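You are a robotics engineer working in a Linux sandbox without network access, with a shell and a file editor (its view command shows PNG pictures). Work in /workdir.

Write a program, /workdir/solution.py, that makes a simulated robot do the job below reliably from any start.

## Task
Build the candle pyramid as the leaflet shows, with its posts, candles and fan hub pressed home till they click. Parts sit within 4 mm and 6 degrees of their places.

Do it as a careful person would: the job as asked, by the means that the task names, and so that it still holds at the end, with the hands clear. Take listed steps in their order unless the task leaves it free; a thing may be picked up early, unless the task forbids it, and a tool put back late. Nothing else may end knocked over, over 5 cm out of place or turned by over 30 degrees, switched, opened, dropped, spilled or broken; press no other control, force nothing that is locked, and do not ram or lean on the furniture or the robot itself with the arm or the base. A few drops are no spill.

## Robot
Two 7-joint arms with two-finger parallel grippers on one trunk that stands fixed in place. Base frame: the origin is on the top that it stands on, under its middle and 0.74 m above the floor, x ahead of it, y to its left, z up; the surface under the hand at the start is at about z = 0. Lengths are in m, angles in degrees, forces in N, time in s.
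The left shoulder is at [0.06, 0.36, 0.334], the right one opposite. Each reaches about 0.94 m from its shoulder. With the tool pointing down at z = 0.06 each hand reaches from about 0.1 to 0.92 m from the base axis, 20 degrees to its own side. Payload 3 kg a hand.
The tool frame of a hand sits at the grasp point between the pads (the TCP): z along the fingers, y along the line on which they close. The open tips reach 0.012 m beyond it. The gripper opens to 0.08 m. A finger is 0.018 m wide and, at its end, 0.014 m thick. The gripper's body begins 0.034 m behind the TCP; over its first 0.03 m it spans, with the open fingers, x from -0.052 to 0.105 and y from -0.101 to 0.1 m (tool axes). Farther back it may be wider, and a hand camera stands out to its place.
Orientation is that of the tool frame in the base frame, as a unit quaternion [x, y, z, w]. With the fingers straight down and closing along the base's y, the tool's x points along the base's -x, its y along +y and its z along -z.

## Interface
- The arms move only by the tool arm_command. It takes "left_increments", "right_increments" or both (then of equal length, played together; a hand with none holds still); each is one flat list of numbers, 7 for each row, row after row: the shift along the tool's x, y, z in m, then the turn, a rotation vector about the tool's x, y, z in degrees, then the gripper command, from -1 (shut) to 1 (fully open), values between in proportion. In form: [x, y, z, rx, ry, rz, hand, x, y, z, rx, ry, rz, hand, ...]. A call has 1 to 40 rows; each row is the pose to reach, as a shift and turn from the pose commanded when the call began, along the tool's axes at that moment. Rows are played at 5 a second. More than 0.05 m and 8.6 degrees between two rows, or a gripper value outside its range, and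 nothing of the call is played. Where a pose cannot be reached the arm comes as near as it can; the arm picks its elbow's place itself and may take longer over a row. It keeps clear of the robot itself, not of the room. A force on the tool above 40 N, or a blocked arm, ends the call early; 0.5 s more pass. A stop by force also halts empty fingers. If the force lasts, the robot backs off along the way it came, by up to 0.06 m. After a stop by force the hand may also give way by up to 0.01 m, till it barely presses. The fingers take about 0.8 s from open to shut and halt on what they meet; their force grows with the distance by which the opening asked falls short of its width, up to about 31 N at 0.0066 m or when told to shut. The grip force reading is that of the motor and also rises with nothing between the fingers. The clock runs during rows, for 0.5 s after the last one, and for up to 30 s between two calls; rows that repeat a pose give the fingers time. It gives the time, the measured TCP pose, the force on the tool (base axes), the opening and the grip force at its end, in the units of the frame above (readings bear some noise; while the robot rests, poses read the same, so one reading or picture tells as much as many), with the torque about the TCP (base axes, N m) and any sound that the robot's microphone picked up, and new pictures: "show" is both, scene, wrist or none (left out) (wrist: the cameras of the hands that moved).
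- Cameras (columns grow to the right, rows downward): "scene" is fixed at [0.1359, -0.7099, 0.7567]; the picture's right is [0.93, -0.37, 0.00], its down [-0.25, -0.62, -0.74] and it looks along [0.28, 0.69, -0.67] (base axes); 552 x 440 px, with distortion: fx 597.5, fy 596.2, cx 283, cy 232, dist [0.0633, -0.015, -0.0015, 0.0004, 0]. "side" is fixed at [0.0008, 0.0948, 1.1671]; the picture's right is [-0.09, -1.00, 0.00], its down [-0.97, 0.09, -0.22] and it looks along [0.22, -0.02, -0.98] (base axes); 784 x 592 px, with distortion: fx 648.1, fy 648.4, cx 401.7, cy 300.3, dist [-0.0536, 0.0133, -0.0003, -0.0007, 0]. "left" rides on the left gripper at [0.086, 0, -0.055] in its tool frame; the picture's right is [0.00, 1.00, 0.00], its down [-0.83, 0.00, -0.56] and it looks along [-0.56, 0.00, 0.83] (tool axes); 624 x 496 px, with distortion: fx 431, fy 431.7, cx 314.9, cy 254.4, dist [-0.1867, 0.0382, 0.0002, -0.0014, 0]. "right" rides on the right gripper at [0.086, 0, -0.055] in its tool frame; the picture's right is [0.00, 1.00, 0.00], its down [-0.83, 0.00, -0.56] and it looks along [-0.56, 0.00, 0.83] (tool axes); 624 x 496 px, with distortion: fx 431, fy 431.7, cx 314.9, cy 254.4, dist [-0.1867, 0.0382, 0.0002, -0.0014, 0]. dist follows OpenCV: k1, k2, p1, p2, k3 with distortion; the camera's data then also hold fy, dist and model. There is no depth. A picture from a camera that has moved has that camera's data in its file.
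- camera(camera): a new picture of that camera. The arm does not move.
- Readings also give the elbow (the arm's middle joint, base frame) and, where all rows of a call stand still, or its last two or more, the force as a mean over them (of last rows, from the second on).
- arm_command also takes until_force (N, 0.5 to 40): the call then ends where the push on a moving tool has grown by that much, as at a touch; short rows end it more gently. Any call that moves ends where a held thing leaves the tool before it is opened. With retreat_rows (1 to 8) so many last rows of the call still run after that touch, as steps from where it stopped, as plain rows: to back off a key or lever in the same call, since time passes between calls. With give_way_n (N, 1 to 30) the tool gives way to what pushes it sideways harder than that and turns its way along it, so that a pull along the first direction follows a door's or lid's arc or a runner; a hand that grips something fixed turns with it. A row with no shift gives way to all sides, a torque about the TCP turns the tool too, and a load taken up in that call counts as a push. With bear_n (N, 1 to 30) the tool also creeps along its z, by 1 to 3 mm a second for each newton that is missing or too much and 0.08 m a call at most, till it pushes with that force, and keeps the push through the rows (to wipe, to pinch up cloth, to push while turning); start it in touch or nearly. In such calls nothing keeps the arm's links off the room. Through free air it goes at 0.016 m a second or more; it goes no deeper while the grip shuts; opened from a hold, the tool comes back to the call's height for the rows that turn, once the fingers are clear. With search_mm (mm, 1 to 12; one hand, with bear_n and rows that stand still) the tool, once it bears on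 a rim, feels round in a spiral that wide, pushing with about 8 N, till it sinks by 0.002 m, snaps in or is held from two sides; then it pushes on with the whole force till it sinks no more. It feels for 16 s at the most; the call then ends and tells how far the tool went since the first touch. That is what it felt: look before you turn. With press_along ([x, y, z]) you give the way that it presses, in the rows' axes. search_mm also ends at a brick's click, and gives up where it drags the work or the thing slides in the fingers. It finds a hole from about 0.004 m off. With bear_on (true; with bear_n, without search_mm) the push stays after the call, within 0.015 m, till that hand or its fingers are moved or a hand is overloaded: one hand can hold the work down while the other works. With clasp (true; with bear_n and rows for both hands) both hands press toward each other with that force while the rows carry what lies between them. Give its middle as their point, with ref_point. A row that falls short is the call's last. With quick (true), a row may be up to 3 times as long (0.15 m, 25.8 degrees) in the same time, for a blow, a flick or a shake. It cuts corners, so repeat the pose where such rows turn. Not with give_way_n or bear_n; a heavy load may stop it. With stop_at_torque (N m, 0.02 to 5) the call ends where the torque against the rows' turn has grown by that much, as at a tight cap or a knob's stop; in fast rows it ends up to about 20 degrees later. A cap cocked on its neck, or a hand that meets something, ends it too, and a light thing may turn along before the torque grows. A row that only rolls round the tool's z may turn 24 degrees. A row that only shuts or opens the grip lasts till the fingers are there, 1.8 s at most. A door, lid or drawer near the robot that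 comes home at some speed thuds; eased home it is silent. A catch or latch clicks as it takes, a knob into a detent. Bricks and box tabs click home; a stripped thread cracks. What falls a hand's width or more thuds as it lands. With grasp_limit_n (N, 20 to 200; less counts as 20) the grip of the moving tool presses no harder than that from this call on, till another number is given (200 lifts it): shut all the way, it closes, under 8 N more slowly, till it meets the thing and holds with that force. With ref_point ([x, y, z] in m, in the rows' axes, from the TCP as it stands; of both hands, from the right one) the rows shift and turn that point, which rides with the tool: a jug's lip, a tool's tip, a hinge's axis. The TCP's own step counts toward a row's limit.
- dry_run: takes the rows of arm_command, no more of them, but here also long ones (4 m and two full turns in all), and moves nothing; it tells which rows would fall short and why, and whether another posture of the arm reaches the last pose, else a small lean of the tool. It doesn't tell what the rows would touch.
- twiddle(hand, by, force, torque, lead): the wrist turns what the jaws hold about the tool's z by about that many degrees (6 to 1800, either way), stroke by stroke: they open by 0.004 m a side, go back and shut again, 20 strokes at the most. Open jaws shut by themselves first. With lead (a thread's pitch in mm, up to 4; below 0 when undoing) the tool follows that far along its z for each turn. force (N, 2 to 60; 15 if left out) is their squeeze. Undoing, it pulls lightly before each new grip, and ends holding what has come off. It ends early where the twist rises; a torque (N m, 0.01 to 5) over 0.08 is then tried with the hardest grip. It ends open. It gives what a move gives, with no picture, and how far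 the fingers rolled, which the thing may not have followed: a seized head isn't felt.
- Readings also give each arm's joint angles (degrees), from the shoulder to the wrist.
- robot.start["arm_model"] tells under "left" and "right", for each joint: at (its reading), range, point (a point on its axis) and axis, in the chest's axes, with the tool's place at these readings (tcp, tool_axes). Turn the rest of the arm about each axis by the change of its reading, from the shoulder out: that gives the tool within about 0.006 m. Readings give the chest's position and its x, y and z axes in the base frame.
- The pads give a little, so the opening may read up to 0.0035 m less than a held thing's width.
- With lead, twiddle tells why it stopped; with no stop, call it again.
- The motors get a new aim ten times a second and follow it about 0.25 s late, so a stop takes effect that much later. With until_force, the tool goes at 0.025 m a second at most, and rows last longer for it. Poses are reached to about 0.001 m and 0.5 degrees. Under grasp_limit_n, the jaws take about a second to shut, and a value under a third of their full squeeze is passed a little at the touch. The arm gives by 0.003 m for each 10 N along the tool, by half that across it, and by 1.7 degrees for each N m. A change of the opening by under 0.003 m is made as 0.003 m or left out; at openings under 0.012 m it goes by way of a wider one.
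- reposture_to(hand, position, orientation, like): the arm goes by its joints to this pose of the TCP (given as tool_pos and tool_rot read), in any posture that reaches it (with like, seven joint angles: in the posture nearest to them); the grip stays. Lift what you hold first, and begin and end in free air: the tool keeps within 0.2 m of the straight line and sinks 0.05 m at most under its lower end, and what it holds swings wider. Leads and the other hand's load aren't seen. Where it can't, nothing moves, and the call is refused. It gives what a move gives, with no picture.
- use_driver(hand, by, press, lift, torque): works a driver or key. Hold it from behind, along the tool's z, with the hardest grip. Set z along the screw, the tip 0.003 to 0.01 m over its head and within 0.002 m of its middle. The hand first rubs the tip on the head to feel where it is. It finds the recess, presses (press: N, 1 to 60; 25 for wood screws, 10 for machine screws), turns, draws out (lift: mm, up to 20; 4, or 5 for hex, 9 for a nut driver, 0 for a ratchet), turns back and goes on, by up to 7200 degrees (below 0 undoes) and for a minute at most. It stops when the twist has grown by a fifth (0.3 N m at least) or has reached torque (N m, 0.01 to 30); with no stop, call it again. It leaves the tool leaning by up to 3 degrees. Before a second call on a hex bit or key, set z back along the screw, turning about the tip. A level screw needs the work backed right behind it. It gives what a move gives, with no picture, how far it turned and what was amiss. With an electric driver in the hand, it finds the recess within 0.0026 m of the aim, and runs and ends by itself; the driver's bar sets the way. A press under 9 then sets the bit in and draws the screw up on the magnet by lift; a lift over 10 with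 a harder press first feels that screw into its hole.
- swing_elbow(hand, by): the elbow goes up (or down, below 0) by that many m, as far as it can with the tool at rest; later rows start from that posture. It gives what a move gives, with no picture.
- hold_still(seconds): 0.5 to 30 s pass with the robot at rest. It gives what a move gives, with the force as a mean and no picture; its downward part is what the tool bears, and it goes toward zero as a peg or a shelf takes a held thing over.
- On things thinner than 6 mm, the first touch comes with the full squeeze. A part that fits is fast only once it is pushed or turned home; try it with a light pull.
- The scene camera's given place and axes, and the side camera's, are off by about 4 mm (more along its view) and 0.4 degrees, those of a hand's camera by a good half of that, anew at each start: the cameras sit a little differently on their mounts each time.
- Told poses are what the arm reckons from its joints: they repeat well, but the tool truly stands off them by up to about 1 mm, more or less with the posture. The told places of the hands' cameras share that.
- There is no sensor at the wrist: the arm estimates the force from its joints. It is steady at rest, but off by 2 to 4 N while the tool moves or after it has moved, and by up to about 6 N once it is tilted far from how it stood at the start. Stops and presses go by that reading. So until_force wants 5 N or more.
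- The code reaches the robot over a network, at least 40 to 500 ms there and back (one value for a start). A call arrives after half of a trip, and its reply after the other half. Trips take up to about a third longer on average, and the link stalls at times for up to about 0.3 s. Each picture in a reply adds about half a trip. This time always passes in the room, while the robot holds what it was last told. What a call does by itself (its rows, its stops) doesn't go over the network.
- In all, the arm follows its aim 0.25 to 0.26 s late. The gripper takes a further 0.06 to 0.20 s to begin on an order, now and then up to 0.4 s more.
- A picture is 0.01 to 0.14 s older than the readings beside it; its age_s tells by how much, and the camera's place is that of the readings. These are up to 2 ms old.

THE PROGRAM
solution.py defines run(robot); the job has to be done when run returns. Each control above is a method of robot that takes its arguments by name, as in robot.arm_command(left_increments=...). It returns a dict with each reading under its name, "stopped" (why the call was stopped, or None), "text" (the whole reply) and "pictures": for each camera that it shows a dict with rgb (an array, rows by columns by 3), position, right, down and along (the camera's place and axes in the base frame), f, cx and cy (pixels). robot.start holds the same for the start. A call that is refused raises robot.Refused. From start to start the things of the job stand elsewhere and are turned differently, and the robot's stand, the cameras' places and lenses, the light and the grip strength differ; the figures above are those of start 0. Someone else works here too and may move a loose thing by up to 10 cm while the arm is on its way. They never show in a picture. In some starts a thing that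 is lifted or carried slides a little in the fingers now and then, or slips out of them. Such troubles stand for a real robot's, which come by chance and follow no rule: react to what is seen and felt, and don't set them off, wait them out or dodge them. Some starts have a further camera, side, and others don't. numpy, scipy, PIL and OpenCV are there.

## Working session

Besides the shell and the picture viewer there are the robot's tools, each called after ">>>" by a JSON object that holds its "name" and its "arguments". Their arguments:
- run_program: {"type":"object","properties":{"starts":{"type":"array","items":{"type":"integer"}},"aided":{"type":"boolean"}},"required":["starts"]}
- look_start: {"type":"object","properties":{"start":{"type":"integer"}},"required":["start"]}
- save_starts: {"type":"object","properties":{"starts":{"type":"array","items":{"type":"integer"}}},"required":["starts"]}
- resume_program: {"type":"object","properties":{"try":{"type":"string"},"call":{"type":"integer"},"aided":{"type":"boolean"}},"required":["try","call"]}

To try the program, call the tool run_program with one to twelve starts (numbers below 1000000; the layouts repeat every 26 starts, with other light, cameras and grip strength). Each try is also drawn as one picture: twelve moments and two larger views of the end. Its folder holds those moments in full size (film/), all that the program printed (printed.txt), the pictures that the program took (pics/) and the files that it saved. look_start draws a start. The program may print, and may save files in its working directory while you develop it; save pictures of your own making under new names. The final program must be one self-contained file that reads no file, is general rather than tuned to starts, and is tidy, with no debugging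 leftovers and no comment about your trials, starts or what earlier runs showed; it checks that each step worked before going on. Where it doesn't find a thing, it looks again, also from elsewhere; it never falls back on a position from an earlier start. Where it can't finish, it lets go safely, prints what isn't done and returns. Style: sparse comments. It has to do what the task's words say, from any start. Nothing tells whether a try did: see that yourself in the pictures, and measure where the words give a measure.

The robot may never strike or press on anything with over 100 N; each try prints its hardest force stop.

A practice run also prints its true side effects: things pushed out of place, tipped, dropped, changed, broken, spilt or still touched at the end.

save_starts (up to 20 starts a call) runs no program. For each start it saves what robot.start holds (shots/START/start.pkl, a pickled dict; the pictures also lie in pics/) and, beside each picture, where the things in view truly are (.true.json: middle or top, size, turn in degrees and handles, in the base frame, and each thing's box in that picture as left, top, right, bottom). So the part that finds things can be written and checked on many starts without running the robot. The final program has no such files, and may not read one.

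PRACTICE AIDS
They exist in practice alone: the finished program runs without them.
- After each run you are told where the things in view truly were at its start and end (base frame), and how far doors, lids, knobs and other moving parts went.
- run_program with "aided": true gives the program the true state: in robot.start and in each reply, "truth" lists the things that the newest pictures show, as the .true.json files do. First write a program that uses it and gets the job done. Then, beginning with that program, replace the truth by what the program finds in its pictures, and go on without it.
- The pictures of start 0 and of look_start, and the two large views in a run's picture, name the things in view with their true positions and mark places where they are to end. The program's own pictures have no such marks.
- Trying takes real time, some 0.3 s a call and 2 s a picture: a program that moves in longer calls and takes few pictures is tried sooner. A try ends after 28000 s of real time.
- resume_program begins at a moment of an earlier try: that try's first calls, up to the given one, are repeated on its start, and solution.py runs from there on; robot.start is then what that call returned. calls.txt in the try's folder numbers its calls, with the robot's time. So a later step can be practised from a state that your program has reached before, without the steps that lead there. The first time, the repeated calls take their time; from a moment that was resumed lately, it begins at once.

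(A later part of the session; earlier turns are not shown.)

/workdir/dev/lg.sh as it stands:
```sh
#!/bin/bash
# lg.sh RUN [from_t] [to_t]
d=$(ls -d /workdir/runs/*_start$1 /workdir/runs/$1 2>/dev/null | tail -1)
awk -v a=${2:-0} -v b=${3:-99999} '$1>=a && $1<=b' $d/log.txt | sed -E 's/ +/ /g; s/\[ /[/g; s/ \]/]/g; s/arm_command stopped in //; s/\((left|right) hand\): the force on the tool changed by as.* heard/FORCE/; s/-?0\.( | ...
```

>>> {"name": "run_program", "arguments": {"starts": [229,219,216,210,218,224,226,231,233]}}

```text
start 229: the program ran to its end; ended at 2515 s after 875 calls; force stops 0; side effects: none; picture: runs/029_start229/film.png
truly, at the start (base frame, m): pyramid base middle [0.383, 0.021, 0.011], turned -85.0 degrees; tree turntable middle [0.188, 0.221, 0.1], turned 72.0 degrees; three-armed bridge middle [0.367, 0.448, 0.011], turned 97.0 degrees; fan vane middle [0.315, -0.213, 0.03], turned 90.0 degrees; fan vane middle [0.385, -0.213, 0.03], turned 90.0 degrees; fan vane middle [0.529, -0.176, 0.008], turned 64.0 degrees; fan vane middle [0.283, -0.358, 0.008], turned -95.0 degrees; fan vane middle [0.205, -0.31, 0.008], turned -70.0 degrees; fan vane middle [0.51, -0.364, 0.008], turned 56.0 degrees; turned post middle [0.345, 0.275, 0.085], turned -90.0 degrees; turned post middle [0.345, 0.225, 0.085], turned -90.0 degrees; turned post middle [0.345, 0.175, 0.085], turned -90.0 degrees; candle middle [0.295, 0.275, 0.049], turned -90.0 degrees; candle middle [0.295, 0.225, 0.049], turned -90.0 degrees; candle middle [0.295, 0.175, 0.049], turned -90.0 degrees; fan hub middle [0.117, -0.122, 0.027], turned 163.0 degrees
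truly, at the end (base frame, m): pyramid base middle [0.384, 0.021, 0.011], turned -85.0 degrees; tree turntable middle [0.383, 0.021, 0.104], turned 6.0 degrees; three-armed bridge middle [0.376, 0.033, 0.158], turned 35.0 degrees; fan vane middle [0.322, 0.05, 0.211], turned 155.0 degrees; fan vane middle [0.439, 0.06, 0.211], turned 35.0 degrees; fan vane middle [0.378, 0.088, 0.211], turned 95.0 degrees; fan vane middle [0.328, -0.017, 0.211], turned -145.0 degrees; fan vane middle [0.176, -0.323, 0.008], turned -63.0 degrees; fan vane middle [0.389, -0.046, 0.211], turned -85.0 degrees; turned post middle [0.358, -0.034, 0.085], turned 65.0 degrees; turned post middle [0.35, 0.07, 0.085], turned 4.0 degrees; turned post middle [0.443, 0.025, 0.085], turned -56.0 degrees; candle middle [0.419, 0.095, 0.049], turned 20.0 degrees; candle middle [0.302, 0.014, 0.049], turned -161.0 degrees; candle middle [0.43, -0.047, 0.049], turned -115.0 degrees; fan hub middle [0.383, 0.021, 0.217], turned -145.0 degrees
Setback: the vane was missed by the fingers.
Setback: the vane was not reached, as the hand met something.
Setback: the vane was not reached, as the hand met something.
Setback: the vane was not reached, as the hand met something.
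Setback: the vane was not reached, as the hand met something.
Setback: the vane was not reached, as the hand met something.
Setback: the vane was not reached, as the hand met something.
Setback: the vane was not reached, as the hand met something.
Setback: the vane was not reached, as the hand met something.
Setback: the vane was not reached, as the hand met something.
Setback: the vane was not reached, as the hand met something.
Setback: the vane was not reached, as the hand met something.
Setback: the vane was not reached, as the hand met something.
Setback: the vane was not reached, as the hand met something.
Setback: the vane was not reached, as the hand met something.
Setback: the vane was not reached, as the hand met something.
Not fitted: vane.

start 219: the program ran to its end; ended at 1331 s after 544 calls; force stops 0; side effects: none; picture: runs/029_start219/film.png
truly, at the start (base frame, m): pyramid base middle [0.392, 0.012, 0.011], turned -2.0 degrees; tree turntable middle [0.438, 0.221, 0.104], turned -77.0 degrees; three-armed bridge middle [0.257, 0.411, 0.011], turned 24.0 degrees; fan vane middle [0.387, -0.174, 0.008], turned -20.0 degrees; fan vane middle [0.167, -0.04, 0.008], turned 161.0 degrees; fan vane middle [0.507, -0.177, 0.008], turned 47.0 degrees; fan vane middle [0.272, -0.412, 0.008], turned -179.0 degrees; fan vane middle [0.432, -0.375, 0.03], turned -76.0 degrees; fan vane middle [0.557, -0.355, 0.008], turned -51.0 degrees; turned post middle [0.365, 0.281, 0.085], turned -97.0 degrees; turned post middle [0.359, 0.231, 0.085], turned -97.0 degrees; turned post middle [0.353, 0.181, 0.085], turned -97.0 degrees; candle middle [0.316, 0.287, 0.049], turned -97.0 degrees; candle middle [0.309, 0.237, 0.049],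 turned -97.0 degrees; candle middle [0.303, 0.188, 0.049], turned -97.0 degrees; fan hub middle [0.172, -0.251, 0.027], turned -159.0 degrees
truly, at the end (base frame, m): pyramid base middle [0.393, 0.008, 0.011], turned -11.0 degrees; tree turntable middle [0.393, 0.008, 0.104], turned 77.0 degrees; three-armed bridge middle [0.396, 0.022, 0.158], turned -11.0 degrees; fan vane middle [0.378, -0.058, 0.211], turned -103.0 degrees; fan vane middle [0.442, -0.038, 0.211], turned -43.0 degrees; fan vane middle [0.344, 0.054, 0.211], turned 137.0 degrees; fan vane middle [0.457, 0.028, 0.211], turned 17.0 degrees; fan vane middle [0.329, -0.012, 0.211], turned -163.0 degrees; fan vane middle [0.408, 0.073, 0.211], turned 77.0 degrees; turned post middle [0.438, -0.032, 0.085], turned -35.0 degrees; turned post middle [0.336, -0.011, 0.085], turned -71.0 degrees; turned post middle [0.405, 0.067, 0.085], turned 169.0 degrees; candle middle [0.332, 0.062, 0.049], turned 33.0 degrees; candle middle [0.471, 0.034, 0.049], turned -12.0 degrees; candle middle [0.377, -0.073, 0.049], turned -133.0 degrees; fan hub middle [0.393, 0.008, 0.217], turned 17.0 degrees
Setback: the vane slid in the fingers.
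Setback: the vane met something on its way down.
Setback: the vane met something on its way down.
The pyramid is built.

start 216: the program ran to its end; ended at 1226 s after 479 calls; force stops 0; side effects: none; picture: runs/029_start216/film.png
truly, at the start (base frame, m): pyramid base middle [0.364, 0.036, 0.011], turned -6.0 degrees; tree turntable middle [0.454, 0.251, 0.104], turned -66.0 degrees; three-armed bridge middle [0.353, 0.464, 0.011], turned -28.0 degrees; fan vane middle [0.315, -0.213, 0.03], turned 90.0 degrees; fan vane middle [0.385, -0.213, 0.03], turned 90.0 degrees; fan vane middle [0.158, -0.126, 0.008], turned 87.0 degrees; fan vane middle [0.31, -0.364, 0.008], turned -147.0 degrees; fan vane middle [0.477, -0.19, 0.008], turned -165.0 degrees; fan vane middle [0.41, -0.404, 0.008], turned 90.0 degrees; turned post middle [0.37, 0.295, 0.085], turned -86.0 degrees; turned post middle [0.374, 0.245, 0.085], turned -86.0 degrees; turned post middle [0.378, 0.195, 0.085], turned -86.0 degrees; candle middle [0.321, 0.291, 0.049], turned -86.0 degrees; candle middle [0.324, 0.241, 0.049], turned -86.0 degrees; candle middle [0.328, 0.191, 0.049], turned -86.0 degrees; fan hub middle [0.239, -0.167, 0.027], turned -85.0 degrees
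truly, at the end (base frame, m): pyramid base middle [0.365, 0.034, 0.011], turned -6.0 degrees; tree turntable middle [0.364, 0.035, 0.104], turned 115.0 degrees; three-armed bridge middle [0.367, 0.049, 0.158], turned -6.0 degrees; fan vane middle [0.425, 0.065, 0.211], turned 26.0 degrees; fan vane middle [0.369, 0.102, 0.211], turned 86.0 degrees; fan vane middle [0.36, -0.032, 0.211], turned -94.0 degrees; fan vane middle [0.304, 0.006, 0.211], turned -154.0 degrees; fan vane middle [0.42, -0.002, 0.211], turned -34.0 degrees; fan vane middle [0.309, 0.073, 0.211], turned 146.0 degrees; turned post middle [0.413, -0.001, 0.085], turned -38.0 degrees; turned post middle [0.31, 0.01, 0.085], turned 84.0 degrees; turned post middle [0.371, 0.094, 0.085], turned -122.0 degrees; candle middle [0.44, 0.067, 0.049], turned 24.0 degrees; candle middle [0.356, -0.047, 0.049], turned -66.0 degrees; candle middle [0.298, 0.083, 0.049], turned -67.0 degrees; fan hub middle [0.364, 0.035, 0.217], turned -94.0 degrees
Setback: the vane slid in the fingers.
Setback: the vane slid in the fingers.
The pyramid is built.

start 210: the program ran to its end; ended at 1078 s after 431 calls; force stops 0; side effects: none; picture: runs/029_start210/film.png
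truly, at the start (base frame, m): pyramid base middle [0.387, -0.002, 0.011], turned -90.0 degrees; tree turntable middle [0.463, 0.256, 0.09], turned -92.0 degrees; three-armed bridge middle [0.359, 0.375, 0.011], turned 3.0 degrees; fan vane middle [0.168, -0.061, 0.008], turned -147.0 degrees; fan vane middle [0.385, -0.213, 0.03], turned 90.0 degrees; fan vane middle [0.455, -0.213, 0.03], turned 90.0 degrees; fan vane middle [0.54, -0.247, 0.008], turned 106.0 degrees; fan vane middle [0.345, -0.365, 0.008], turned 68.0 degrees; fan vane middle [0.465, -0.34, 0.02], turned 79.0 degrees; turned post middle [0.281, 0.244, 0.085], turned -89.0 degrees; turned post middle [0.282, 0.194, 0.085], turned -89.0 degrees; turned post middle [0.283, 0.144, 0.085], turned -89.0 degrees; candle middle [0.231, 0.243, 0.049], turned -89.0 degrees; candle middle [0.232, 0.193, 0.049], turned -89.0 degrees; candle middle [0.233, 0.143, 0.049], turned -89.0 degrees; fan hub middle [0.22, -0.186, 0.027], turned -129.0 degrees
truly, at the end (base frame, m): pyramid base middle [0.387, -0.003, 0.011], turned -90.0 degrees; tree turntable middle [0.387, -0.003, 0.104], turned 149.0 degrees; three-armed bridge middle [0.38, 0.01, 0.158], turned 30.0 degrees; fan vane middle [0.446, 0.03, 0.211], turned 29.0 degrees; fan vane middle [0.329, 0.031, 0.211], turned 149.0 degrees; fan vane middle [0.388, 0.064, 0.211], turned 89.0 degrees; fan vane middle [0.386, -0.07, 0.211], turned -91.0 degrees; fan vane middle [0.329, -0.036, 0.211], turned -151.0 degrees; fan vane middle [0.445, -0.037, 0.211], turned -31.0 degrees; turned post middle [0.447, -0.003, 0.085], turned 119.0 degrees; turned post middle [0.357, 0.049, 0.085], turned -120.0 degrees; turned post middle [0.357, -0.055, 0.085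], turned 180.0 degrees; candle middle [0.428, 0.068, 0.049], turned 29.0 degrees; candle middle [0.305, -0.003, 0.049], turned 150.0 degrees; candle middle [0.428, -0.074, 0.049], turned -30.0 degrees; fan hub middle [0.387, -0.003, 0.217], turned -91.0 degrees
The pyramid is built.

start 218: the program ran to its end; ended at 1373 s after 497 calls; force stops 0; side effects: none; picture: runs/029_start218/film.png
truly, at the start (base frame, m): pyramid base middle [0.349, 0.006, 0.011], turned -89.0 degrees; tree turntable middle [0.474, 0.249, 0.09], turned -138.0 degrees; three-armed bridge middle [0.305, 0.48, 0.011], turned 25.0 degrees; fan vane middle [0.516, -0.422, 0.008], turned -113.0 degrees; fan vane middle [0.383, -0.171, 0.008], turned 34.0 degrees; fan vane middle [0.54, -0.225, 0.008], turned 146.0 degrees; fan vane middle [0.145, 0.022, 0.008], turned 75.0 degrees; fan vane middle [0.271, -0.265, 0.021], turned -61.0 degrees; fan vane middle [0.266, -0.396, 0.008], turned -155.0 degrees; turned post middle [0.267, 0.309, 0.085], turned -90.0 degrees; turned post middle [0.267, 0.259, 0.085], turned -90.0 degrees; turned post middle [0.267, 0.209, 0.085], turned -90.0 degrees; candle middle [0.217, 0.309, 0.049], turned -90.0 degrees; candle middle [0.217, 0.259, 0.049], turned -90.0 degrees; candle middle [0.217, 0.209, 0.049], turned -90.0 degrees; fan hub middle [0.157, -0.226, 0.027], turned -117.0 degrees
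truly, at the end (base frame, m): pyramid base middle [0.349, 0.005, 0.011], turned -89.0 degrees; tree turntable middle [0.348, 0.005, 0.104], turned -120.0 degrees; three-armed bridge middle [0.341, 0.017, 0.158], turned 31.0 degrees; fan vane middle [0.281, 0.003, 0.211], turned -179.0 degrees; fan vane middle [0.381, 0.064, 0.211], turned 61.0 degrees; fan vane middle [0.313, 0.062, 0.211], turned 121.0 degrees; fan vane middle [0.315, -0.054, 0.211], turned -119.0 degrees; fan vane middle [0.415, 0.006, 0.211], turned 1.0 degrees; fan vane middle [0.383, -0.053, 0.211], turned -59.0 degrees; turned post middle [0.317, 0.056, 0.085], turned 2.0 degrees; turned post middle [0.409, 0.006, 0.085], turned 154.0 degrees; turned post middle [0.32, -0.048, 0.085], turned 1.0 degrees; candle middle [0.391, -0.065, 0.049], turned -73.0 degrees; candle middle [0.388, 0.077, 0.049], turned 17.0 degrees; candle middle [0.267, 0.003, 0.049], turned 122.0 degrees; fan hub middle [0.348, 0.005, 0.217], turned -59.0 degrees
Setback: the vane slipped out of the fingers.
The pyramid is built.

start 224: the program ran to its end; ended at 1467 s after 597 calls; force stops 0; side effects: none; picture: runs/029_start224/film.png
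truly, at the start (base frame, m): pyramid base middle [0.363, 0.003, 0.011], turned -94.0 degrees; tree turntable middle [0.371, 0.383, 0.09], turned 101.0 degrees; three-armed bridge middle [0.304, 0.476, 0.011], turned 0.0 degrees; fan vane middle [0.229, -0.323, 0.008], turned 104.0 degrees; fan vane middle [0.452, -0.193, 0.008], turned -135.0 degrees; fan vane middle [0.541, -0.253, 0.008], turned 91.0 degrees; fan vane middle [0.249, -0.182, 0.008], turned 176.0 degrees; fan vane middle [0.338, -0.33, 0.008], turned 134.0 degrees; fan vane middle [0.48, -0.423, 0.008], turned 160.0 degrees; turned post middle [0.259, 0.296, 0.085], turned -106.0 degrees; turned post middle [0.246, 0.248, 0.085], turned -106.0 degrees; turned post middle [0.233, 0.2, 0.085], turned -106.0 degrees; candle middle [0.211, 0.31, 0.049], turned -106.0 degrees; candle middle [0.198, 0.261, 0.049], turned -106.0 degrees; candle middle [0.184, 0.213, 0.049], turned -106.0 degrees; fan hub middle [0.107, -0.082, 0.027], turned 66.0 degrees
truly, at the end (base frame, m): pyramid base middle [0.363, 0.003, 0.011], turned -94.0 degrees; tree turntable middle [0.363, 0.003, 0.104], turned 52.0 degrees; three-armed bridge middle [0.378, 0.002, 0.158], turned -94.0 degrees; fan vane middle [0.374, 0.07, 0.211], turned 81.0 degrees; fan vane middle [0.311, 0.046, 0.211], turned 141.0 degrees; fan vane middle [0.416, -0.038, 0.211], turned -39.0 degrees; fan vane middle [0.426, 0.028, 0.211], turned 21.0 degrees; fan vane middle [0.353, -0.063, 0.211], turned -99.0 degrees; fan vane middle [0.301, -0.02, 0.211], turned -159.0 degrees; turned post middle [0.337, 0.057, 0.085], turned -34.0 degrees; turned post middle [0.423, -0.001, 0.085], turned 56.0 degrees; turned post middle [0.33, -0.047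, 0.085], turned 146.0 degrees; candle middle [0.281, 0.009, 0.049], turned 124.0 degrees; candle middle [0.409, 0.071, 0.049], turned -19.0 degrees; candle middle [0.399, -0.071, 0.049], turned -109.0 degrees; fan hub middle [0.364, 0.004, 0.217], turned -39.0 degrees
Setback: the hub slipped out of the fingers.
Setback: the hub slid in the fingers.
Setback: the vane was not reached, as the hand met something.
Setback: the vane was not reached, as the hand met something.
Setback: the vane was missed by the fingers.
The pyramid is built.

start 226: the program ran to its end; ended at 1075 s after 473 calls; force stops 0; side effects: none; picture: runs/029_start226/film.png
truly, at the start (base frame, m): pyramid base middle [0.49, -0.05, 0.011], turned 90.0 degrees; tree turntable middle [0.514, -0.387, 0.09], turned 20.0 degrees; three-armed bridge middle [0.4, -0.473, 0.011], turned -175.0 degrees; fan vane middle [0.437, 0.321, 0.008], turned 84.0 degrees; fan vane middle [0.346, 0.112, 0.008], turned -163.0 degrees; fan vane middle [0.325, 0.288, 0.008], turned -120.0 degrees; fan vane middle [0.504, 0.111, 0.008], turned -92.0 degrees; fan vane middle [0.644, 0.116, 0.008], turned 178.0 degrees; fan vane middle [0.621, 0.274, 0.008], turned 176.0 degrees; turned post middle [0.62, -0.316, 0.085], turned 78.0 degrees; turned post middle [0.631, -0.267, 0.085], turned 78.0 degrees; turned post middle [0.641, -0.218, 0.085], turned 78.0 degrees; candle middle [0.669, -0.326, 0.049], turned 78.0 degrees; candle middle [0.68, -0.277, 0.049], turned 78.0 degrees; candle middle [0.69, -0.228, 0.049], turned 78.0 degrees; fan hub middle [0.692, -0.082, 0.027], turned 143.0 degrees
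truly, at the end (base frame, m): pyramid base middle [0.488, -0.048, 0.011], turned 90.0 degrees; tree turntable middle [0.488, -0.048, 0.104], turned 127.0 degrees; three-armed bridge middle [0.496, -0.06, 0.158], turned -150.0 degrees; fan vane middle [0.549, -0.076, 0.211], turned -25.0 degrees; fan vane middle [0.482, 0.019, 0.211], turned 95.0 degrees; fan vane middle [0.433, -0.087, 0.211], turned -145.0 degrees; fan vane middle [0.494, -0.115, 0.211], turned -85.0 degrees; fan vane middle [0.427, -0.02, 0.211], turned 155.0 degrees; fan vane middle [0.543, -0.009, 0.211], turned 35.0 degrees; turned post middle [0.518, 0.004, 0.085], turned 60.0 degrees; turned post middle [0.428, -0.048, 0.085], turned -91.0 degrees; turned post middle [0.518, -0.1, 0.085], turned 119.0 degrees; candle middle [0.57, -0.048, 0.049], turned -149.0 degrees; candle middle [0.448, 0.023, 0.049], turned 14.0 degrees; candle middle [0.447, -0.119, 0.049], turned 91.0 degrees; fan hub middle [0.488, -0.048, 0.217], turned 155.0 degrees
Setback: the bridge slid in the fingers.
The pyramid is built.

start 231: the program ran to its end; ended at 1258 s after 490 calls; force stops 0; side effects: none; picture: runs/029_start231/film.png
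truly, at the start (base frame, m): pyramid base middle [0.381, -0.004, 0.011], turned -92.0 degrees; tree turntable middle [0.396, 0.258, 0.104], turned -70.0 degrees; three-armed bridge middle [0.454, 0.442, 0.011], turned 31.0 degrees; fan vane middle [0.144, -0.166, 0.008], turned 178.0 degrees; fan vane middle [0.373, -0.164, 0.008], turned -20.0 degrees; fan vane middle [0.52, -0.172, 0.008], turned 78.0 degrees; fan vane middle [0.261, -0.374, 0.02], turned 52.0 degrees; fan vane middle [0.177, -0.257, 0.008], turned -96.0 degrees; fan vane middle [0.451, -0.417, 0.008], turned 72.0 degrees; turned post middle [0.316, 0.307, 0.085], turned -90.0 degrees; turned post middle [0.316, 0.257, 0.085], turned -90.0 degrees; turned post middle [0.317, 0.207, 0.085], turned -90.0 degrees; candle middle [0.266, 0.307, 0.049], turned -90.0 degrees; candle middle [0.266, 0.257, 0.049], turned -90.0 degrees; candle middle [0.267, 0.207, 0.049], turned -90.0 degrees; fan hub middle [0.156, 0.102, 0.027], turned 93.0 degrees
truly, at the end (base frame, m): pyramid base middle [0.381, -0.004, 0.011], turned -92.0 degrees; tree turntable middle [0.381, -0.004, 0.104], turned 148.0 degrees; three-armed bridge middle [0.395, -0.005, 0.158], turned -92.0 degrees; fan vane middle [0.378, -0.071, 0.211], turned -92.0 degrees; fan vane middle [0.438, -0.04, 0.211], turned -32.0 degrees; fan vane middle [0.323, 0.031, 0.211], turned 148.0 degrees; fan vane middle [0.44, 0.027, 0.211], turned 28.0 degrees; fan vane middle [0.383, 0.063, 0.211], turned 88.0 degrees; fan vane middle [0.321, -0.036, 0.211], turned -152.0 degrees; turned post middle [0.353, 0.049, 0.085], turned -92.0 degrees; turned post middle [0.349, -0.055, 0.085], turned -121.0 degrees; turned post middle [0.441, -0.006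, 0.085], turned 149.0 degrees; candle middle [0.424, 0.066, 0.049], turned 28.0 degrees; candle middle [0.42, -0.076, 0.049], turned -77.0 degrees; candle middle [0.299, -0.002, 0.049], turned -152.0 degrees; fan hub middle [0.381, -0.004, 0.217], turned 28.0 degrees
The pyramid is built.

start 233: the program ran to its end; ended at 1226 s after 464 calls; force stops 0; side effects: none; picture: runs/029_start233/film.png
truly, at the start (base frame, m): pyramid base middle [0.516, 0.068, 0.011], turned 87.0 degrees; tree turntable middle [0.471, -0.153, 0.104], turned 102.0 degrees; three-armed bridge middle [0.417, -0.376, 0.011], turned 111.0 degrees; fan vane middle [0.661, 0.317, 0.008], turned -7.0 degrees; fan vane middle [0.365, 0.466, 0.008], turned 169.0 degrees; fan vane middle [0.314, 0.341, 0.008], turned -57.0 degrees; fan vane middle [0.699, 0.055, 0.008], turned -78.0 degrees; fan vane middle [0.414, 0.287, 0.03], turned 93.0 degrees; fan vane middle [0.549, 0.481, 0.008], turned 123.0 degrees; turned post middle [0.544, -0.214, 0.085], turned 82.0 degrees; turned post middle [0.551, -0.164, 0.085], turned 82.0 degrees; turned post middle [0.557, -0.114, 0.085], turned 82.0 degrees; candle middle [0.594, -0.22, 0.049], turned 82.0 degrees; candle middle [0.6, -0.171, 0.049], turned 82.0 degrees; candle middle [0.607, -0.121, 0.049], turned 82.0 degrees; fan hub middle [0.792, 0.127, 0.027], turned -86.0 degrees
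truly, at the end (base frame, m): pyramid base middle [0.517, 0.068, 0.011], turned 88.0 degrees; tree turntable middle [0.517, 0.068, 0.104], turned -155.0 degrees; three-armed bridge middle [0.524, 0.055, 0.158], turned -152.0 degrees; fan vane middle [0.584, 0.062, 0.211], turned -5.0 degrees; fan vane middle [0.45, 0.074, 0.211], turned 175.0 degrees; fan vane middle [0.545, 0.007, 0.211], turned -65.0 degrees; fan vane middle [0.488, 0.129, 0.211], turned 115.0 degrees; fan vane middle [0.478, 0.013, 0.211], turned -125.0 degrees; fan vane middle [0.555, 0.123, 0.211], turned 55.0 degrees; turned post middle [0.549, 0.118, 0.085], turned 87.0 degrees; turned post middle [0.545, 0.015, 0.085], turned -32.0 degrees; turned post middle [0.457, 0.07, 0.085], turned -92.0 degrees; candle middle [0.599, 0.064, 0.049], turned -152.0 degrees; candle middle [0.473, -0.001, 0.049], turned 73.0 degrees; candle middle [0.479, 0.14, 0.049], turned -16.0 degrees; fan hub middle [0.517, 0.068, 0.217], turned -65.0 degrees
Setback: the vane slid in the fingers.
The pyramid is built.
```

```bash
cd /workdir; cp -r src dev/src_029; grep -E "TAKE vane|SETBACK|END|check_there vane" runs/029_start229/log.txt | sed -E 's/ +/ /g' | cut -c1-190
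```

```text
 784.4 c271 take TAKE vane left cost 0.4 grasp [ 7.2 -2.2 16.7] [ -0. 0. -162.] open 28 to hub
 799.6 c278 f82 check_there vane [73] q0.69 d [-0.2 1.3 0.2 0. -0.2 -0.2] -> [ 511.6 -216.1 10.8] [ 63.9 10.6 -29.9]
 829.4 c292 take TAKE vane left cost 0.5 grasp [ 7.2 -0. 17. ] [ -0. 0. 180.] open 24 to hub
 864.1 c295 f94 check_there vane [78] q0.64 d [-0.3 -0.1 0. -0.2 0.2 0. ] -> [ 384.6 -257. 26.2] [90. 1.7 -0. ]
 905.6 c312 take TAKE vane left cost 0.6 grasp [ 7.2 -0. 17. ] [ -0. 0. 180.] open 24 to hub
 935.6 c316 f108 check_there vane [85] q0.66 d [-0.2 0.1 0. 0.1 0.3 -0.1] -> [ 313.7 -256.1 26. ] [89.9 1.6 0.1]
1022.5 c343 take TAKE vane right cost 1.0 grasp [ 7.2 -2.2 16.7] [ 0. 0. -161.9] open 28 to hub
1029.5 c346 f122 check_there vane [95] q0.69 d [-0.1 0.3 -1.2 0.2 -0.1 -0.2] -> [ 488.5 -402.2 9.9] [ 56.3 10.5 -30.1]
1089.1 c365 take TAKE vane right cost 2.9 grasp [ 7.2 -1.1 16.9] [ 0. 0. -171.2] open 26 to hub
1098.5 c368 f134 check_there vane [102] q0.66 d [-0.3 0.2 -1.2 0.1 0. -0.3] -> [ 285.4 -314.4 10.3] [-95.4 10.8 -29.1]
1156.1 c391 take TAKE vane left cost 8.6 grasp [ 5.8 -4.1 15.8] [135.9 -0.2 163.8] open 45 to hub
1198.2 c398 f146 check_there vane [110] q0.61 d [-0.1 -1.4 -0.7 -1.6 -0.1 0.4] -> [ 187.6 -270.7 10.1] [-69.7 10.1 -29.1]
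1208.8 c403 SETBACK the vane was missed by the fingers
1284.1 c437 take TAKE vane left cost 12.7 grasp [ 7.2 2.9 18.2] [-138. -15. -180.] open 41 to hub
1320.9 c446 f150 check_there vane [121] q0.66 d [-0.9 -0.6 -0.7 -0.2 -0.6 0.1] -> [ 154. -285.1 10.8] [-62.8 10.4 -28.1]
1326.8 c448 SETBACK the vane was not reached, as the hand met something
1360.3 c466 take TAKE vane left cost 13.2 grasp [ 7.2 2.9 18.2] [-138. -15. -180.] open 41 to hub
1397.9 c475 f153 check_there vane [126] q0.66 d [-1.4 -0.6 -0.9 -0.1 -0.5 0.1] -> [ 154. -284.7 11. ] [-62.9 10.5 -28.4]
1403.1 c477 SETBACK the vane was not reached, as the hand met something
1437.3 c495 take TAKE vane left cost 15.7 grasp [ 7.2 2.9 18.2] [-138. -15. -180.] open 41 to hub
1475.1 c504 f156 check_there vane [131] q0.67 d [-1. -0.8 -0.8 -0.1 -0.5 0. ] -> [ 154. -285. 10.8] [-62.9 10.3 -28.3]
1480.3 c506 SETBACK the vane was not reached, as the hand met something
1513.3 c524 take TAKE vane left cost 19.4 grasp [ 7.2 2.9 18.2] [-138. -15. -180.] open 41 to hub
1553.1 c533 f159 check_there vane [136] q0.67 d [-1.3 -0.6 -1. -0. -0.5 -0. ] -> [ 153.7 -284.9 10.6] [-62.8 10.3 -28.6]
1558.3 c535 SETBACK the vane was not reached, as the hand met something
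1593.4 c553 take TAKE vane left cost 22.7 grasp [ 7. 2.7 16.9] [-138. -15. -180.] open 41 to hub
1637.0 c562 f162 check_there vane [141] q0.66 d [-0.7 -0.5 -0.9 -0.1 -0.7 0.3] -> [ 154.4 -284.6 12. ] [-63. 10.8 -27.7]
1642.7 c564 SETBACK the vane was not reached, as the hand met something
1676.7 c582 take TAKE vane left cost 18.5 grasp [ 2.7 -1.5 18.9] [ -51.4 -32.6 -165.2] open 44 to None
1722.4 c591 f165 check_there vane [146] q0.69 d [-1.4 -0.2 -1.1 -0.2 -0.5 -0. ] -> [ 154. -284.6 10.5] [-63. 10.4 -28.3]
1727.7 c593 SETBACK the vane was not reached, as the hand met something
1763.0 c611 take TAKE vane left cost 19.2 grasp [ 2.7 -1.5 18.9] [ -51.5 -32.5 -165. ] open 44 to None
1806.5 c620 f168 check_there vane [151] q0.69 d [-1. -0.5 -0.9 -0.1 -0.5 -0. ] -> [ 153.9 -284.9 10.5] [-62.9 10.4 -28.5]
1811.5 c622 SETBACK the vane was not reached, as the hand met something
1845.3 c640 take TAKE vane left cost 21.4 grasp [ 2.7 -1.5 18.9] [ -51.5 -32.4 -164.9] open 44 to None
1889.0 c649 f171 check_there vane [156] q0.68 d [-1.3 -0.2 -1.1 -0. -0.3 -0.2] -> [ 154. -284.8 10.5] [-63. 10.5 -28.6]
1894.2 c651 SETBACK the vane was not reached, as the hand met something
1929.0 c669 take TAKE vane left cost 24.9 grasp [ 2.7 -1.5 18.9] [ -51.4 -32.6 -165.1] open 44 to None
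1972.7 c678 f174 check_there vane [161] q0.70 d [-1.4 -0.4 -1. -0.1 -0.5 -0. ] -> [ 154. -284.9 10.3] [-63. 10.3 -28.3]
1977.6 c680 SETBACK the vane was not reached, as the hand met something
2013.1 c698 take TAKE vane left cost 7.7 grasp [-0.7 -7.1 20.4] [ 81.2 -2.9 164.6] open 25 to None
2057.8 c706 f177 check_there vane [166] q0.61 d [-1.6 -0.9 -0.8 -0.9 -0.5 0.2] -> [ 153.3 -284.8 11. ] [-62.5 10.4 -29.5]
2063.6 c708 SETBACK the vane was not reached, as the hand met something
2097.0 c725 take TAKE vane right cost 10.3 grasp [-1.9 4. 19. ] [ 95.7 -17.7 152.4] open 26 to None
2144.1 c736 f180 check_there vane [171] q0.58 d [ 0.3 0. -0.6 -0.7 -0.4 0.1] -> [ 155.1 -285.9 10.2] [-62.7 10.4 -29.4]
2147.1 c738 SETBACK the vane was not reached, as the hand met something
2176.2 c754 take TAKE vane left cost 9.0 grasp [-2.1 -6.7 14.7] [ 78.2 -3.7 152.1] open 29 to None
2218.6 c762 f183 check_there vane [176] q0.59 d [-1.3 -1.6 -1. -1. -0.5 0.3] -> [ 152.8 -285.4 10.7] [-62.4 10.4 -29.6]
2224.3 c764 SETBACK the vane was not reached, as the hand met something
2262.3 c789 take TAKE vane left cost 26.4 grasp [ 4. -3.5 18.3] [-125. -22.5 170. ] open 33 to None
2304.5 c798 f186 check_there vane [181] q0.73 d [-1.1 -0.6 -0.5 -0.3 -0.4 -0. ] -> [ 154. -285.1 11. ] [-62.7 10.4 -28.9]
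2310.2 c800 SETBACK the vane was not reached, as the hand met something
2344.2 c818 take TAKE vane left cost 8.7 grasp [-1.1 -0.8 21.4] [-132.7 -10.5 -166.9] open 28 to None
2389.9 c827 f189 check_there vane [186] q0.63 d [-1. -0.6 -0.9 -0.4 -0.6 0.1] -> [ 153.7 -285.2 10.6] [-62.7 10.3 -28.9]
2395.7 c829 SETBACK the vane was not reached, as the hand met something
2430.7 c848 take TAKE vane left cost 6.8 grasp [-0.4 -1. 18.8] [-127.6 2.6 -168.5] open 28 to None
2478.1 c858 f192 check_there vane [191] q0.67 d [-0.7 -0.4 -1.4 -0.6 -0.8 0.4] -> [ 154.1 -284.9 10.9] [-62.7 10.6 -28.5]
2483.9 c860 SETBACK the vane was not reached, as the hand met something
2514.5 c875 END cpu 937 ('peak 420 MB', ['3425788'], '17:56') ['t', 'b', 'h', 'c', 'c', 'c', 'p', 'p', 'p', 'v', 'v', 'v', 'v', 'v']
```

View /workdir/runs/029_start229/film.png

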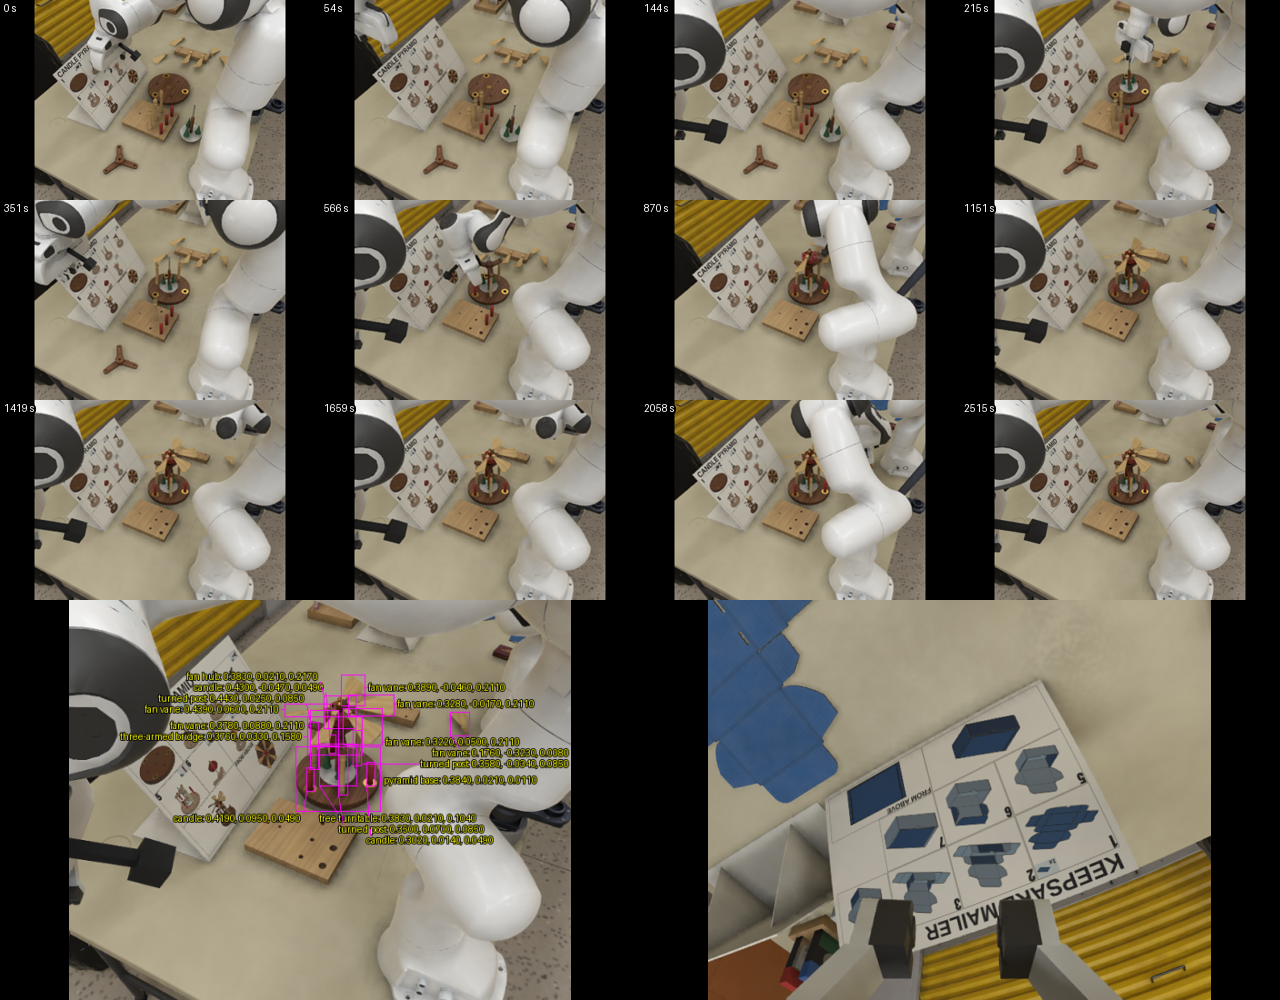

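```bash
cd /workdir && dev/lg.sh 029_start229 1150 1365; sed -n '398,404p;446,449p' runs/029_start229/calls.txt | cut -c1-400
```

```text
1153.3 c389 snap 108 r res [-0.9 0 -0.3 0 -0.1 -0.2] q [34 7 -10 153 -1 68 11]
1156.1 c391 snap 109 r res [-1.1 -0.4 -0.9 0 -0.1 0] q [4 21 -16 145 19 78 -19]
1156.1 c391 f145 inspect vane [108, 109] q0.69 d [-0.1 -0.3 -1.7 -0.3 -0.6 -0.1] -> [189.1 -270.3 10] [-70.1 10 -27.6]
1156.1 c391 take TAKE vane left cost 8.6 grasp [5.8 -4.1 15.8] [135.9 -0.2 163.8] open 45 to hub
1198.2 c398 snap 110 l res [0.5 0 0.1 -0.1 -0.1 -0.1] q [36 46 40 106 -21 36 -27]
1198.2 c398 f146 check_there vane [110] q0.61 d [-0.1 -1.4 -0.7 -1.6 -0.1 0.4] -> [187.6 -270.7 10.1] [-69.7 10.1 -29.1]
1208.8 c403 SETBACK the vane was missed by the fingers
1208.8 c403 find_again FIND vane [187.6 -270.7 10.1] [-69.7 10.1 -29.1]
1221.9 c409 snap 111 r res [-1.4 -0.7 -0.3 -0.1 0 0.2] q [21 8 -13 152 8 69 1]
1230.3 c413 snap 112 r res [-0.1 -1.1 1.2 0 0.1 0.3] q [43 21 21 150 -29 77 2]
1230.3 c413 f147 inspect vane [111, 112] q0.05 REJECTED d [-0.2 -11.3 12.4 175.6 3.8 -0.2] -> [184.9 -274.5 26.1] [-67.6 11.5 147.]
1239.0 c417 snap 113 r res [-0.4 -1.1 -0.8 0.1 -0.2 -0.2] q [36 -12 10 138 -12 99 -30]
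1242.9 c419 snap 114 r res [-1.6 -0.4 -1. 0 -0.1 0] q [-34 -20 -6 149 3 95 -49]
1247.1 c421 snap 115 r res [-0.9 -0.2 0.3 -0.1 -0.2 0] q [45 -45 31 159 12 92 52]
1250.7 c423 snap 116 r res [-1.3 0.4 -1. -0.2 0.1 -0.1] q [-12 15 9 117 11 108 31]
1262.3 c425 snap 117 r res [-1.3 -0.2 -1. 0 0.2 -0.1] q [19 5 -12 157 6 68 1]
1268.8 c429 snap 118 r res [-0.4 -1.2 0 0 -0.2 0.2] q [47 18 20 153 -25 75 2]
1268.8 c429 f148 inspect vane [117, 118] q0.62 d [0.2 -0.2 -0.1 -0.8 0.5 0.2] -> [155.3 -285.7 11.1] [-63. 10.8 -28.6]
1277.7 c433 snap 119 r res [-1.2 0.1 -0.3 0.1 0.1 0] q [14 5 -7 157 6 67 2]
1284.1 c437 snap 120 r res [-0.7 -1.3 0.2 0.1 0 0.1] q [47 19 20 153 -26 75 2]
1284.1 c437 f149 inspect vane [119, 120] q0.61 d [-0.1 0.1 -0.2 0.6 0.1 -0.2] -> [155.2 -285.6 11.] [-63.2 10.8 -28.]
1284.1 c437 take TAKE vane left cost 12.7 grasp [7.2 2.9 18.2] [-138. -15. -180] open 41 to hub
1320.9 c446 snap 121 l res [-1.3 0.6 -0.3 -0.2 -0.1 0] q [42 60 35 80 10 67 41]
1320.9 c446 f150 check_there vane [121] q0.66 d [-0.9 -0.6 -0.7 -0.2 -0.6 0.1] -> [154. -285.1 10.8] [-62.8 10.4 -28.1]
1326.8 c448 SETBACK the vane was not reached, as the hand met something
1326.8 c448 find_again FIND vane [154. -285.1 10.8] [-62.8 10.4 -28.1]
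1338.6 c454 snap 122 r res [-1.2 -0.1 -1.1 -0.1 -0.1 -0.1] q [18 5 -11 158 6 67 1]
1345.4 c458 snap 123 r res [-0.4 -0.9 -0.1 0.1 0 0.3] q [47 19 20 153 -25 75 2]
1345.4 c458 f151 inspect vane [122, 123] q0.63 d [1. 0.6 0.6 -0.2 0.5 0] -> [155.2 -285.6 10.9] [-63.1 10.8 -28.4]
1353.8 c462 snap 124 r res [-1.3 -0.5 -1.4 -0.1 0 -0.1] q [14 5 -7 157 6 67 2]
1360.3 c466 snap 125 r res [-0.7 -1.7 0.4 0.1 0.1 0] q [47 19 20 153 -26 75 2]
1360.3 c466 f152 inspect vane [124, 125] q0.61 d [0 0 0.4 0.1 0.1 -0.1] -> [155.5 -285.6 11.3] [-63.2 10.9 -28.3]
1360.3 c466 take TAKE vane left cost 13.2 grasp [7.2 2.9 18.2] [-138. -15. -180] open 41 to hub
398 1198.6 s camera
399 1202.7 s arm_command
400 1204.1 s arm_command
401 1205.4 s arm_command
402 1207.4 s arm_command
403 1208.8 s arm_command
404 1211.8 s reposture_to
446 1321.2 s camera
447 1324.8 s arm_command
448 1326.8 s arm_command
449 1328.3 s reposture_to
```

```bash
cd /workdir/dev && timeout 500 python t_self.py 029 2>&1 | cut -c1-220 | head -50; cat t_all.py; cat mkres.py; cat vf.py
```

```text
24 ('oth', 1, 7, 30, (66.0, 141.0, 100.0)) 029_start229 1676.7 vane  NOT [28, 66, 55, 115, 34, -10, 97]
24 ('oth', 1, 7, 30, (66.0, 141.0, 100.0)) 029_start229 1763.0 vane  NOT [28, 66, 56, 115, 34, -11, 97]
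24 ('oth', 1, 7, 30, (66.0, 141.0, 100.0)) 029_start229 1929.0 vane  NOT [28, 66, 56, 115, 34, -11, 97]
24 ('oth', 1, 7, 30, (66.0, 141.0, 101.0)) 029_start229 1845.3 vane  NOT [28, 66, 55, 115, 34, -10, 97]
25 ('oth', 5, 7, 31, (59.0, 107.0, 121.0)) 029_start229 2430.7 vane  NOT [42, 52, 37, 107, 12, 23, 50]
25 ('own', 1, 7, 29, (107.0, 103.0, 101.0)) 029_start229 2097.0 vane  NOT [58, 23, 16, 169, 120, -13, 99]
26 ('oth', 4, 7, 28, (145.0, 4.0, 97.0)) 029_start229 1593.4 vane  NOT [48, 60, 30, 84, 15, 60, 38]
27 ('oth', 4, 7, 28, (146.0, 4.0, 97.0)) 029_start229 1284.1 vane  NOT [48, 60, 29, 85, 17, 59, 37]
27 ('oth', 4, 7, 28, (146.0, 4.0, 98.0)) 029_start229 1437.3 vane  NOT [48, 60, 30, 85, 16, 59, 37]
27 ('oth', 5, 7, 31, (102.0, 73.0, 135.0)) 029_start229 2262.3 vane  NOT [53, 65, 24, 72, 22, 76, 47]
28 ('oth', 4, 7, 28, (146.0, 5.0, 97.0)) 029_start229 1360.3 vane  NOT [48, 60, 30, 85, 17, 59, 37]
28 ('oth', 4, 7, 28, (146.0, 5.0, 97.0)) 029_start229 1513.3 vane  NOT [47, 60, 30, 85, 16, 59, 37]
29 ('own', 4, 7, 28, (132.0, -66.0, 97.0)) 029_start224 1228.2 vane  ok [-35, 24, 7, 158, -148, -12, -194]
30 ('oth', 1, 7, 28, (92.0, 117.0, 116.0)) 029_start229 1156.1 vane  ok [43, 52, 34, 103, -17, 31, -29]
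32 ('oth', 5, 7, 30, (86.0, 122.0, 123.0)) 029_start231 1071.3 vane  ok [40, 53, 38, 99, -19, 55, -190]
34 ('oth', 1, 7, 29, (116.0, 115.0, 92.0)) 029_start229 2176.2 vane  NOT [43, 53, 37, 117, 1, -5, -94]
36 ('oth', 8, 5, 24, (107.0, -173.0, 271.0)) 029_start224 548.3 candle  ok [41, 51, 38, 100, -26, 33, -48]
38 ('oth', 8, 5, 24, (120.0, -184.0, 352.0)) 029_start218 329.1 post  ok [45, 35, 30, 103, -22, 48, -65]
38 ('oth', 8, 6, 26, (188.0, -111.0, 326.0)) 029_start224 256.2 post  ok [48, 32, 27, 107, -20, 46, -79]
38 ('own', 4, 7, 28, (153.0, 32.0, 100.0)) 029_start231 1140.2 vane  ok [26, 19, -14, 163, 146, -4, 24]
39 ('oth', 1, 7, 29, (127.0, 99.0, 102.0)) 029_start229 2013.1 vane  NOT [40, 53, 38, 111, -7, 16, -85]
39 ('own', 4, 7, 30, (148.0, -53.0, 112.0)) 029_start224 1172.2 vane F NOT [-11, 22, 28, 161, 133, -13, 97]
40 ('oth', 10, 5, 24, (155.0, 136.0, 255.0)) 029_start229 2344.2 vane  NOT [42, 54, 34, 101, 31, 38, 30]
40 ('own', 4, 7, 30, (148.0, -53.0, 112.0)) 029_start224 1118.1 vane F NOT [-10, 22, 26, 160, 136, -13, 94]
41 ('oth', 8, 6, 25, (156.0, -152.0, 295.0)) 029_start218 725.5 candle  ok [45, 35, 29, 117, -29, 35, -56]
41 ('own', 0, 7, 30, (143.0, -73.0, 97.0)) 029_start224 1316.3 vane  ok [-44, 18, 21, 166, -154, 2, -28]
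44 ('oth', 8, 7, 29, (144.0, -157.0, 263.0)) 029_start229 153.2 turntable  ok [43, 19, 33, 124, 6, 32, -63]
48 ('oth', 1, 7, 28, (145.0, 103.0, 85.0)) 029_start231 191.1 vane  ok [45, 42, 29, 113, -7, 46, 78]
48 ('oth', 5, 7, 30, (115.0, -121.0, 142.0)) 029_start218 658.8 candle  ok [39, 49, 36, 109, -9, 12, -50]
50 ('oth', 8, 5, 24, (172.0, -148.0, 279.0)) 029_start216 561.2 candle  ok [46, 50, 27, 88, -28, 48, -11]
50 ('oth', 8, 5, 24, (192.0, -131.0, 370.0)) 029_start218 453.6 post  ok [45, 41, 26, 95, 19, 46, -98]
50 ('oth', 8, 5, 24, (195.0, -128.0, 363.0)) 029_start231 407.7 post  ok [47, 43, 24, 88, -2, 50, 95]
51 ('oth', 8, 5, 24, (130.0, -194.0, 352.0)) 029_start210 305.3 post  ok [46, 32, 26, 106, -18, 46, -40]
51 ('oth', 8, 5, 24, (161.0, -173.0, 351.0)) 029_start231 354.4 post  ok [46, 36, 24, 99, -18, 49, -72]
52 ('oth', 1, 7, 28, (71.0, 169.0, 110.0)) 029_start219 675.1 hub  ok [46, 44, 30, 115, -23, 19, -41]
53 ('oth', 8, 5, 24, (124.0, -189.0, 278.0)) 029_start231 519.8 candle  ok [47, 43, 27, 103, -27, 41, -32]
53 ('oth', 8, 6, 25, (180.0, -140.0, 286.0)) 029_start224 490.1 candle  ok [46, 40, 30, 113, -12, 25, -56]
54 ('oth', 8, 6, 26, (174.0, -160.0, 326.0)) 029_start224 194.7 post F ok [39, 26, 34, 119, -22, 41, -47]
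55 ('oth', 8, 5, 24, (186.0, -153.0, 350.0)) 029_start229 217.8 post  ok [48, 40, 22, 92, -18, 51, 16]
58 ('oth', 8, 5, 24, (144.0, -178.0, 265.0)) 029_start231 585.5 candle  ok [39, 50, 35, 98, -26, 31, -37]
58 ('oth', 8, 5, 24, (202.0, -128.0, 374.0)) 029_start224 306.9 post  ok [43, 44, 30, 91, 12, 55, -106]
59 ('oth', 1, 7, 28, (140.0, 107.0, 116.0)) 029_start218 154.4 vane  ok [46, 43, 24, 113, -24, 22, 23]
59 ('oth', 1, 7, 29, (116.0, 146.0, 109.0)) 029_start218 808.7 hub  ok [46, 42, 30, 119, -14, 20, -64]
59 ('own', 8, 5, 21, (223.0, -26.0, 314.0)) 029_start233 1166.5 vane  ok [-50, 15, 38, 166, -23, 27, -43]
60 ('own', 0, 7, 31, (152.0, -71.0, 72.0)) 029_start219 982.4 vane  ok [-81, 29, 34, 158, -132, 1, 80]
from t_plan import *
def first_state(run):
    room=state(run,min(ld(run,'states')))
    for a in room.arms: setq(a,PARKED)
    T=truth(int(run.split('start')[1]))
    for t in room.all('vane'):
        if not t.seat and not t.lost:
            _,c,yaw,tilt=min((x for x in T if x[0]=='vane'),key=lambda x:norm(x[1]-t.middle))
            if tilt in(32,150):
                p=turn('z',bearing(t.pose[:,0]))@(resting('vane',10.8,-30) if tilt==32 else resting('vane',5.4,150)); t.pose=shift(*(t.middle-apply(p,t.shape.middle))[:2])@p
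    room.things=[t for t in room.things if not t.lost]
    return room
def sim(room,name):
    t=time.time(); o=''
    for kind in PARTS:
        o+=' |'+kind[:2]
        while any(not x.done for x in room.all(kind)):
            t1=time.time(); th,pl=((h,[]) if kind=='turntable' and (h:=hemmed_in(room)) else next_pair(room,kind)); b=th.middle; d=do(room,th,pl); o+=d
            if d.endswith('>'): o+=str((th.middle[:2]*100).round().astype(int))
            if os.environ.get("V"): print(th.kind,b.round(2),d,th.middle.round(2),"%.0fs"%(time.time()-t1),flush=True)
    print(name,'%.0fs'%(time.time()-t),o,flush=True)
if __name__=='__main__':
    for r in sys.argv[1:]:
        run=rundir(r); sim(first_state(run),'L%d %s'%(int(run.split('start')[1])%26,r))
# mkres.py RUN CALL : writes dev/res.py with the room state at the last advance() before my call number CALL
import sys,base64; sys.path.insert(0,'/workdir/dev')
from viz import *
run=rundir(sys.argv[1]); S=ld(run,'states'); c=max(k for k in S if k<=int(sys.argv[2])); st=S[c]
ref=sum(1 for l in open(f'/workdir/runs/{run}/log.txt') if 'REFUSED' in l and int(l.split()[1][1:])<=c)
f,b=ld(run,'fence'); blob=base64.b64encode(pickle.dumps((st['things'],st['arms'],f.astype('f4'),b))).decode()
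open('/workdir/dev/res.py','w').write(f'''
import base64
def survey(room):
    things, arms, room.fence, room.bare = pickle.loads(base64.b64decode("{blob}"))
    room.floor = 0; room.things = [Thing(k, p, None, d, l, tr) for k, p, s, d, l, tr in things]
    for t, row in zip(room.things, things): t.seat = None if row[2] is None else room.things[row[2]]
    for a, (off, tab, aim, op, load, hold) in zip(room.arms, arms):
        a.lens.offset, a.lens.table, a.aim, a.opening, a.hold = off, tab, aim, op, hold; a.load = None if load is None else room.things[load]; a.anchor = hold; a.hold_seen = True; a.errand = a.load and Choice(5, None, a, Grasp(0,0,0,0,0), final_places(room, a.load.kind)[0], final_places(room, a.load.kind))
    pickle.dump((room.fence, room.bare), open('fence.pkl', 'wb'))
''')
print(run,'resume at call',c-ref,'t',st['reply']['t'],open(f'/workdir/runs/{run}/calls.txt').read().splitlines()[c-ref-1])
# vf.py RUN item...   item = fit index | sN (whole shot)
import sys; sys.path.insert(0,'/workdir/dev')
from viz import *
ims=[]; run=rundir(sys.argv[1]); S=400
for a in sys.argv[2:]:
    if a[0]=='r': run=rundir(a[1:]); continue
    if a[0]=='s':
        im=cv2.resize(shot_of(run,int(a[1:])).rgb[::-1,::-1,::-1],(S,S*496//624),interpolation=cv2.INTER_AREA); ims.append(label(cv2.copyMakeBorder(im,0,S-len(im),0,0,0),a)); continue
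    f=fit_of(run,int(a))
    for s in f['shots'][-2:]: ims.append(label(overlay(s,[(f['shape'],f['out'])],S,pad=25,blockers=f['blockers']),f"f{a} s{s.n} q{f['q']:.2f}"))
sheet(ims,4 if len(ims)>6 or len(ims)==4 else 3)
```

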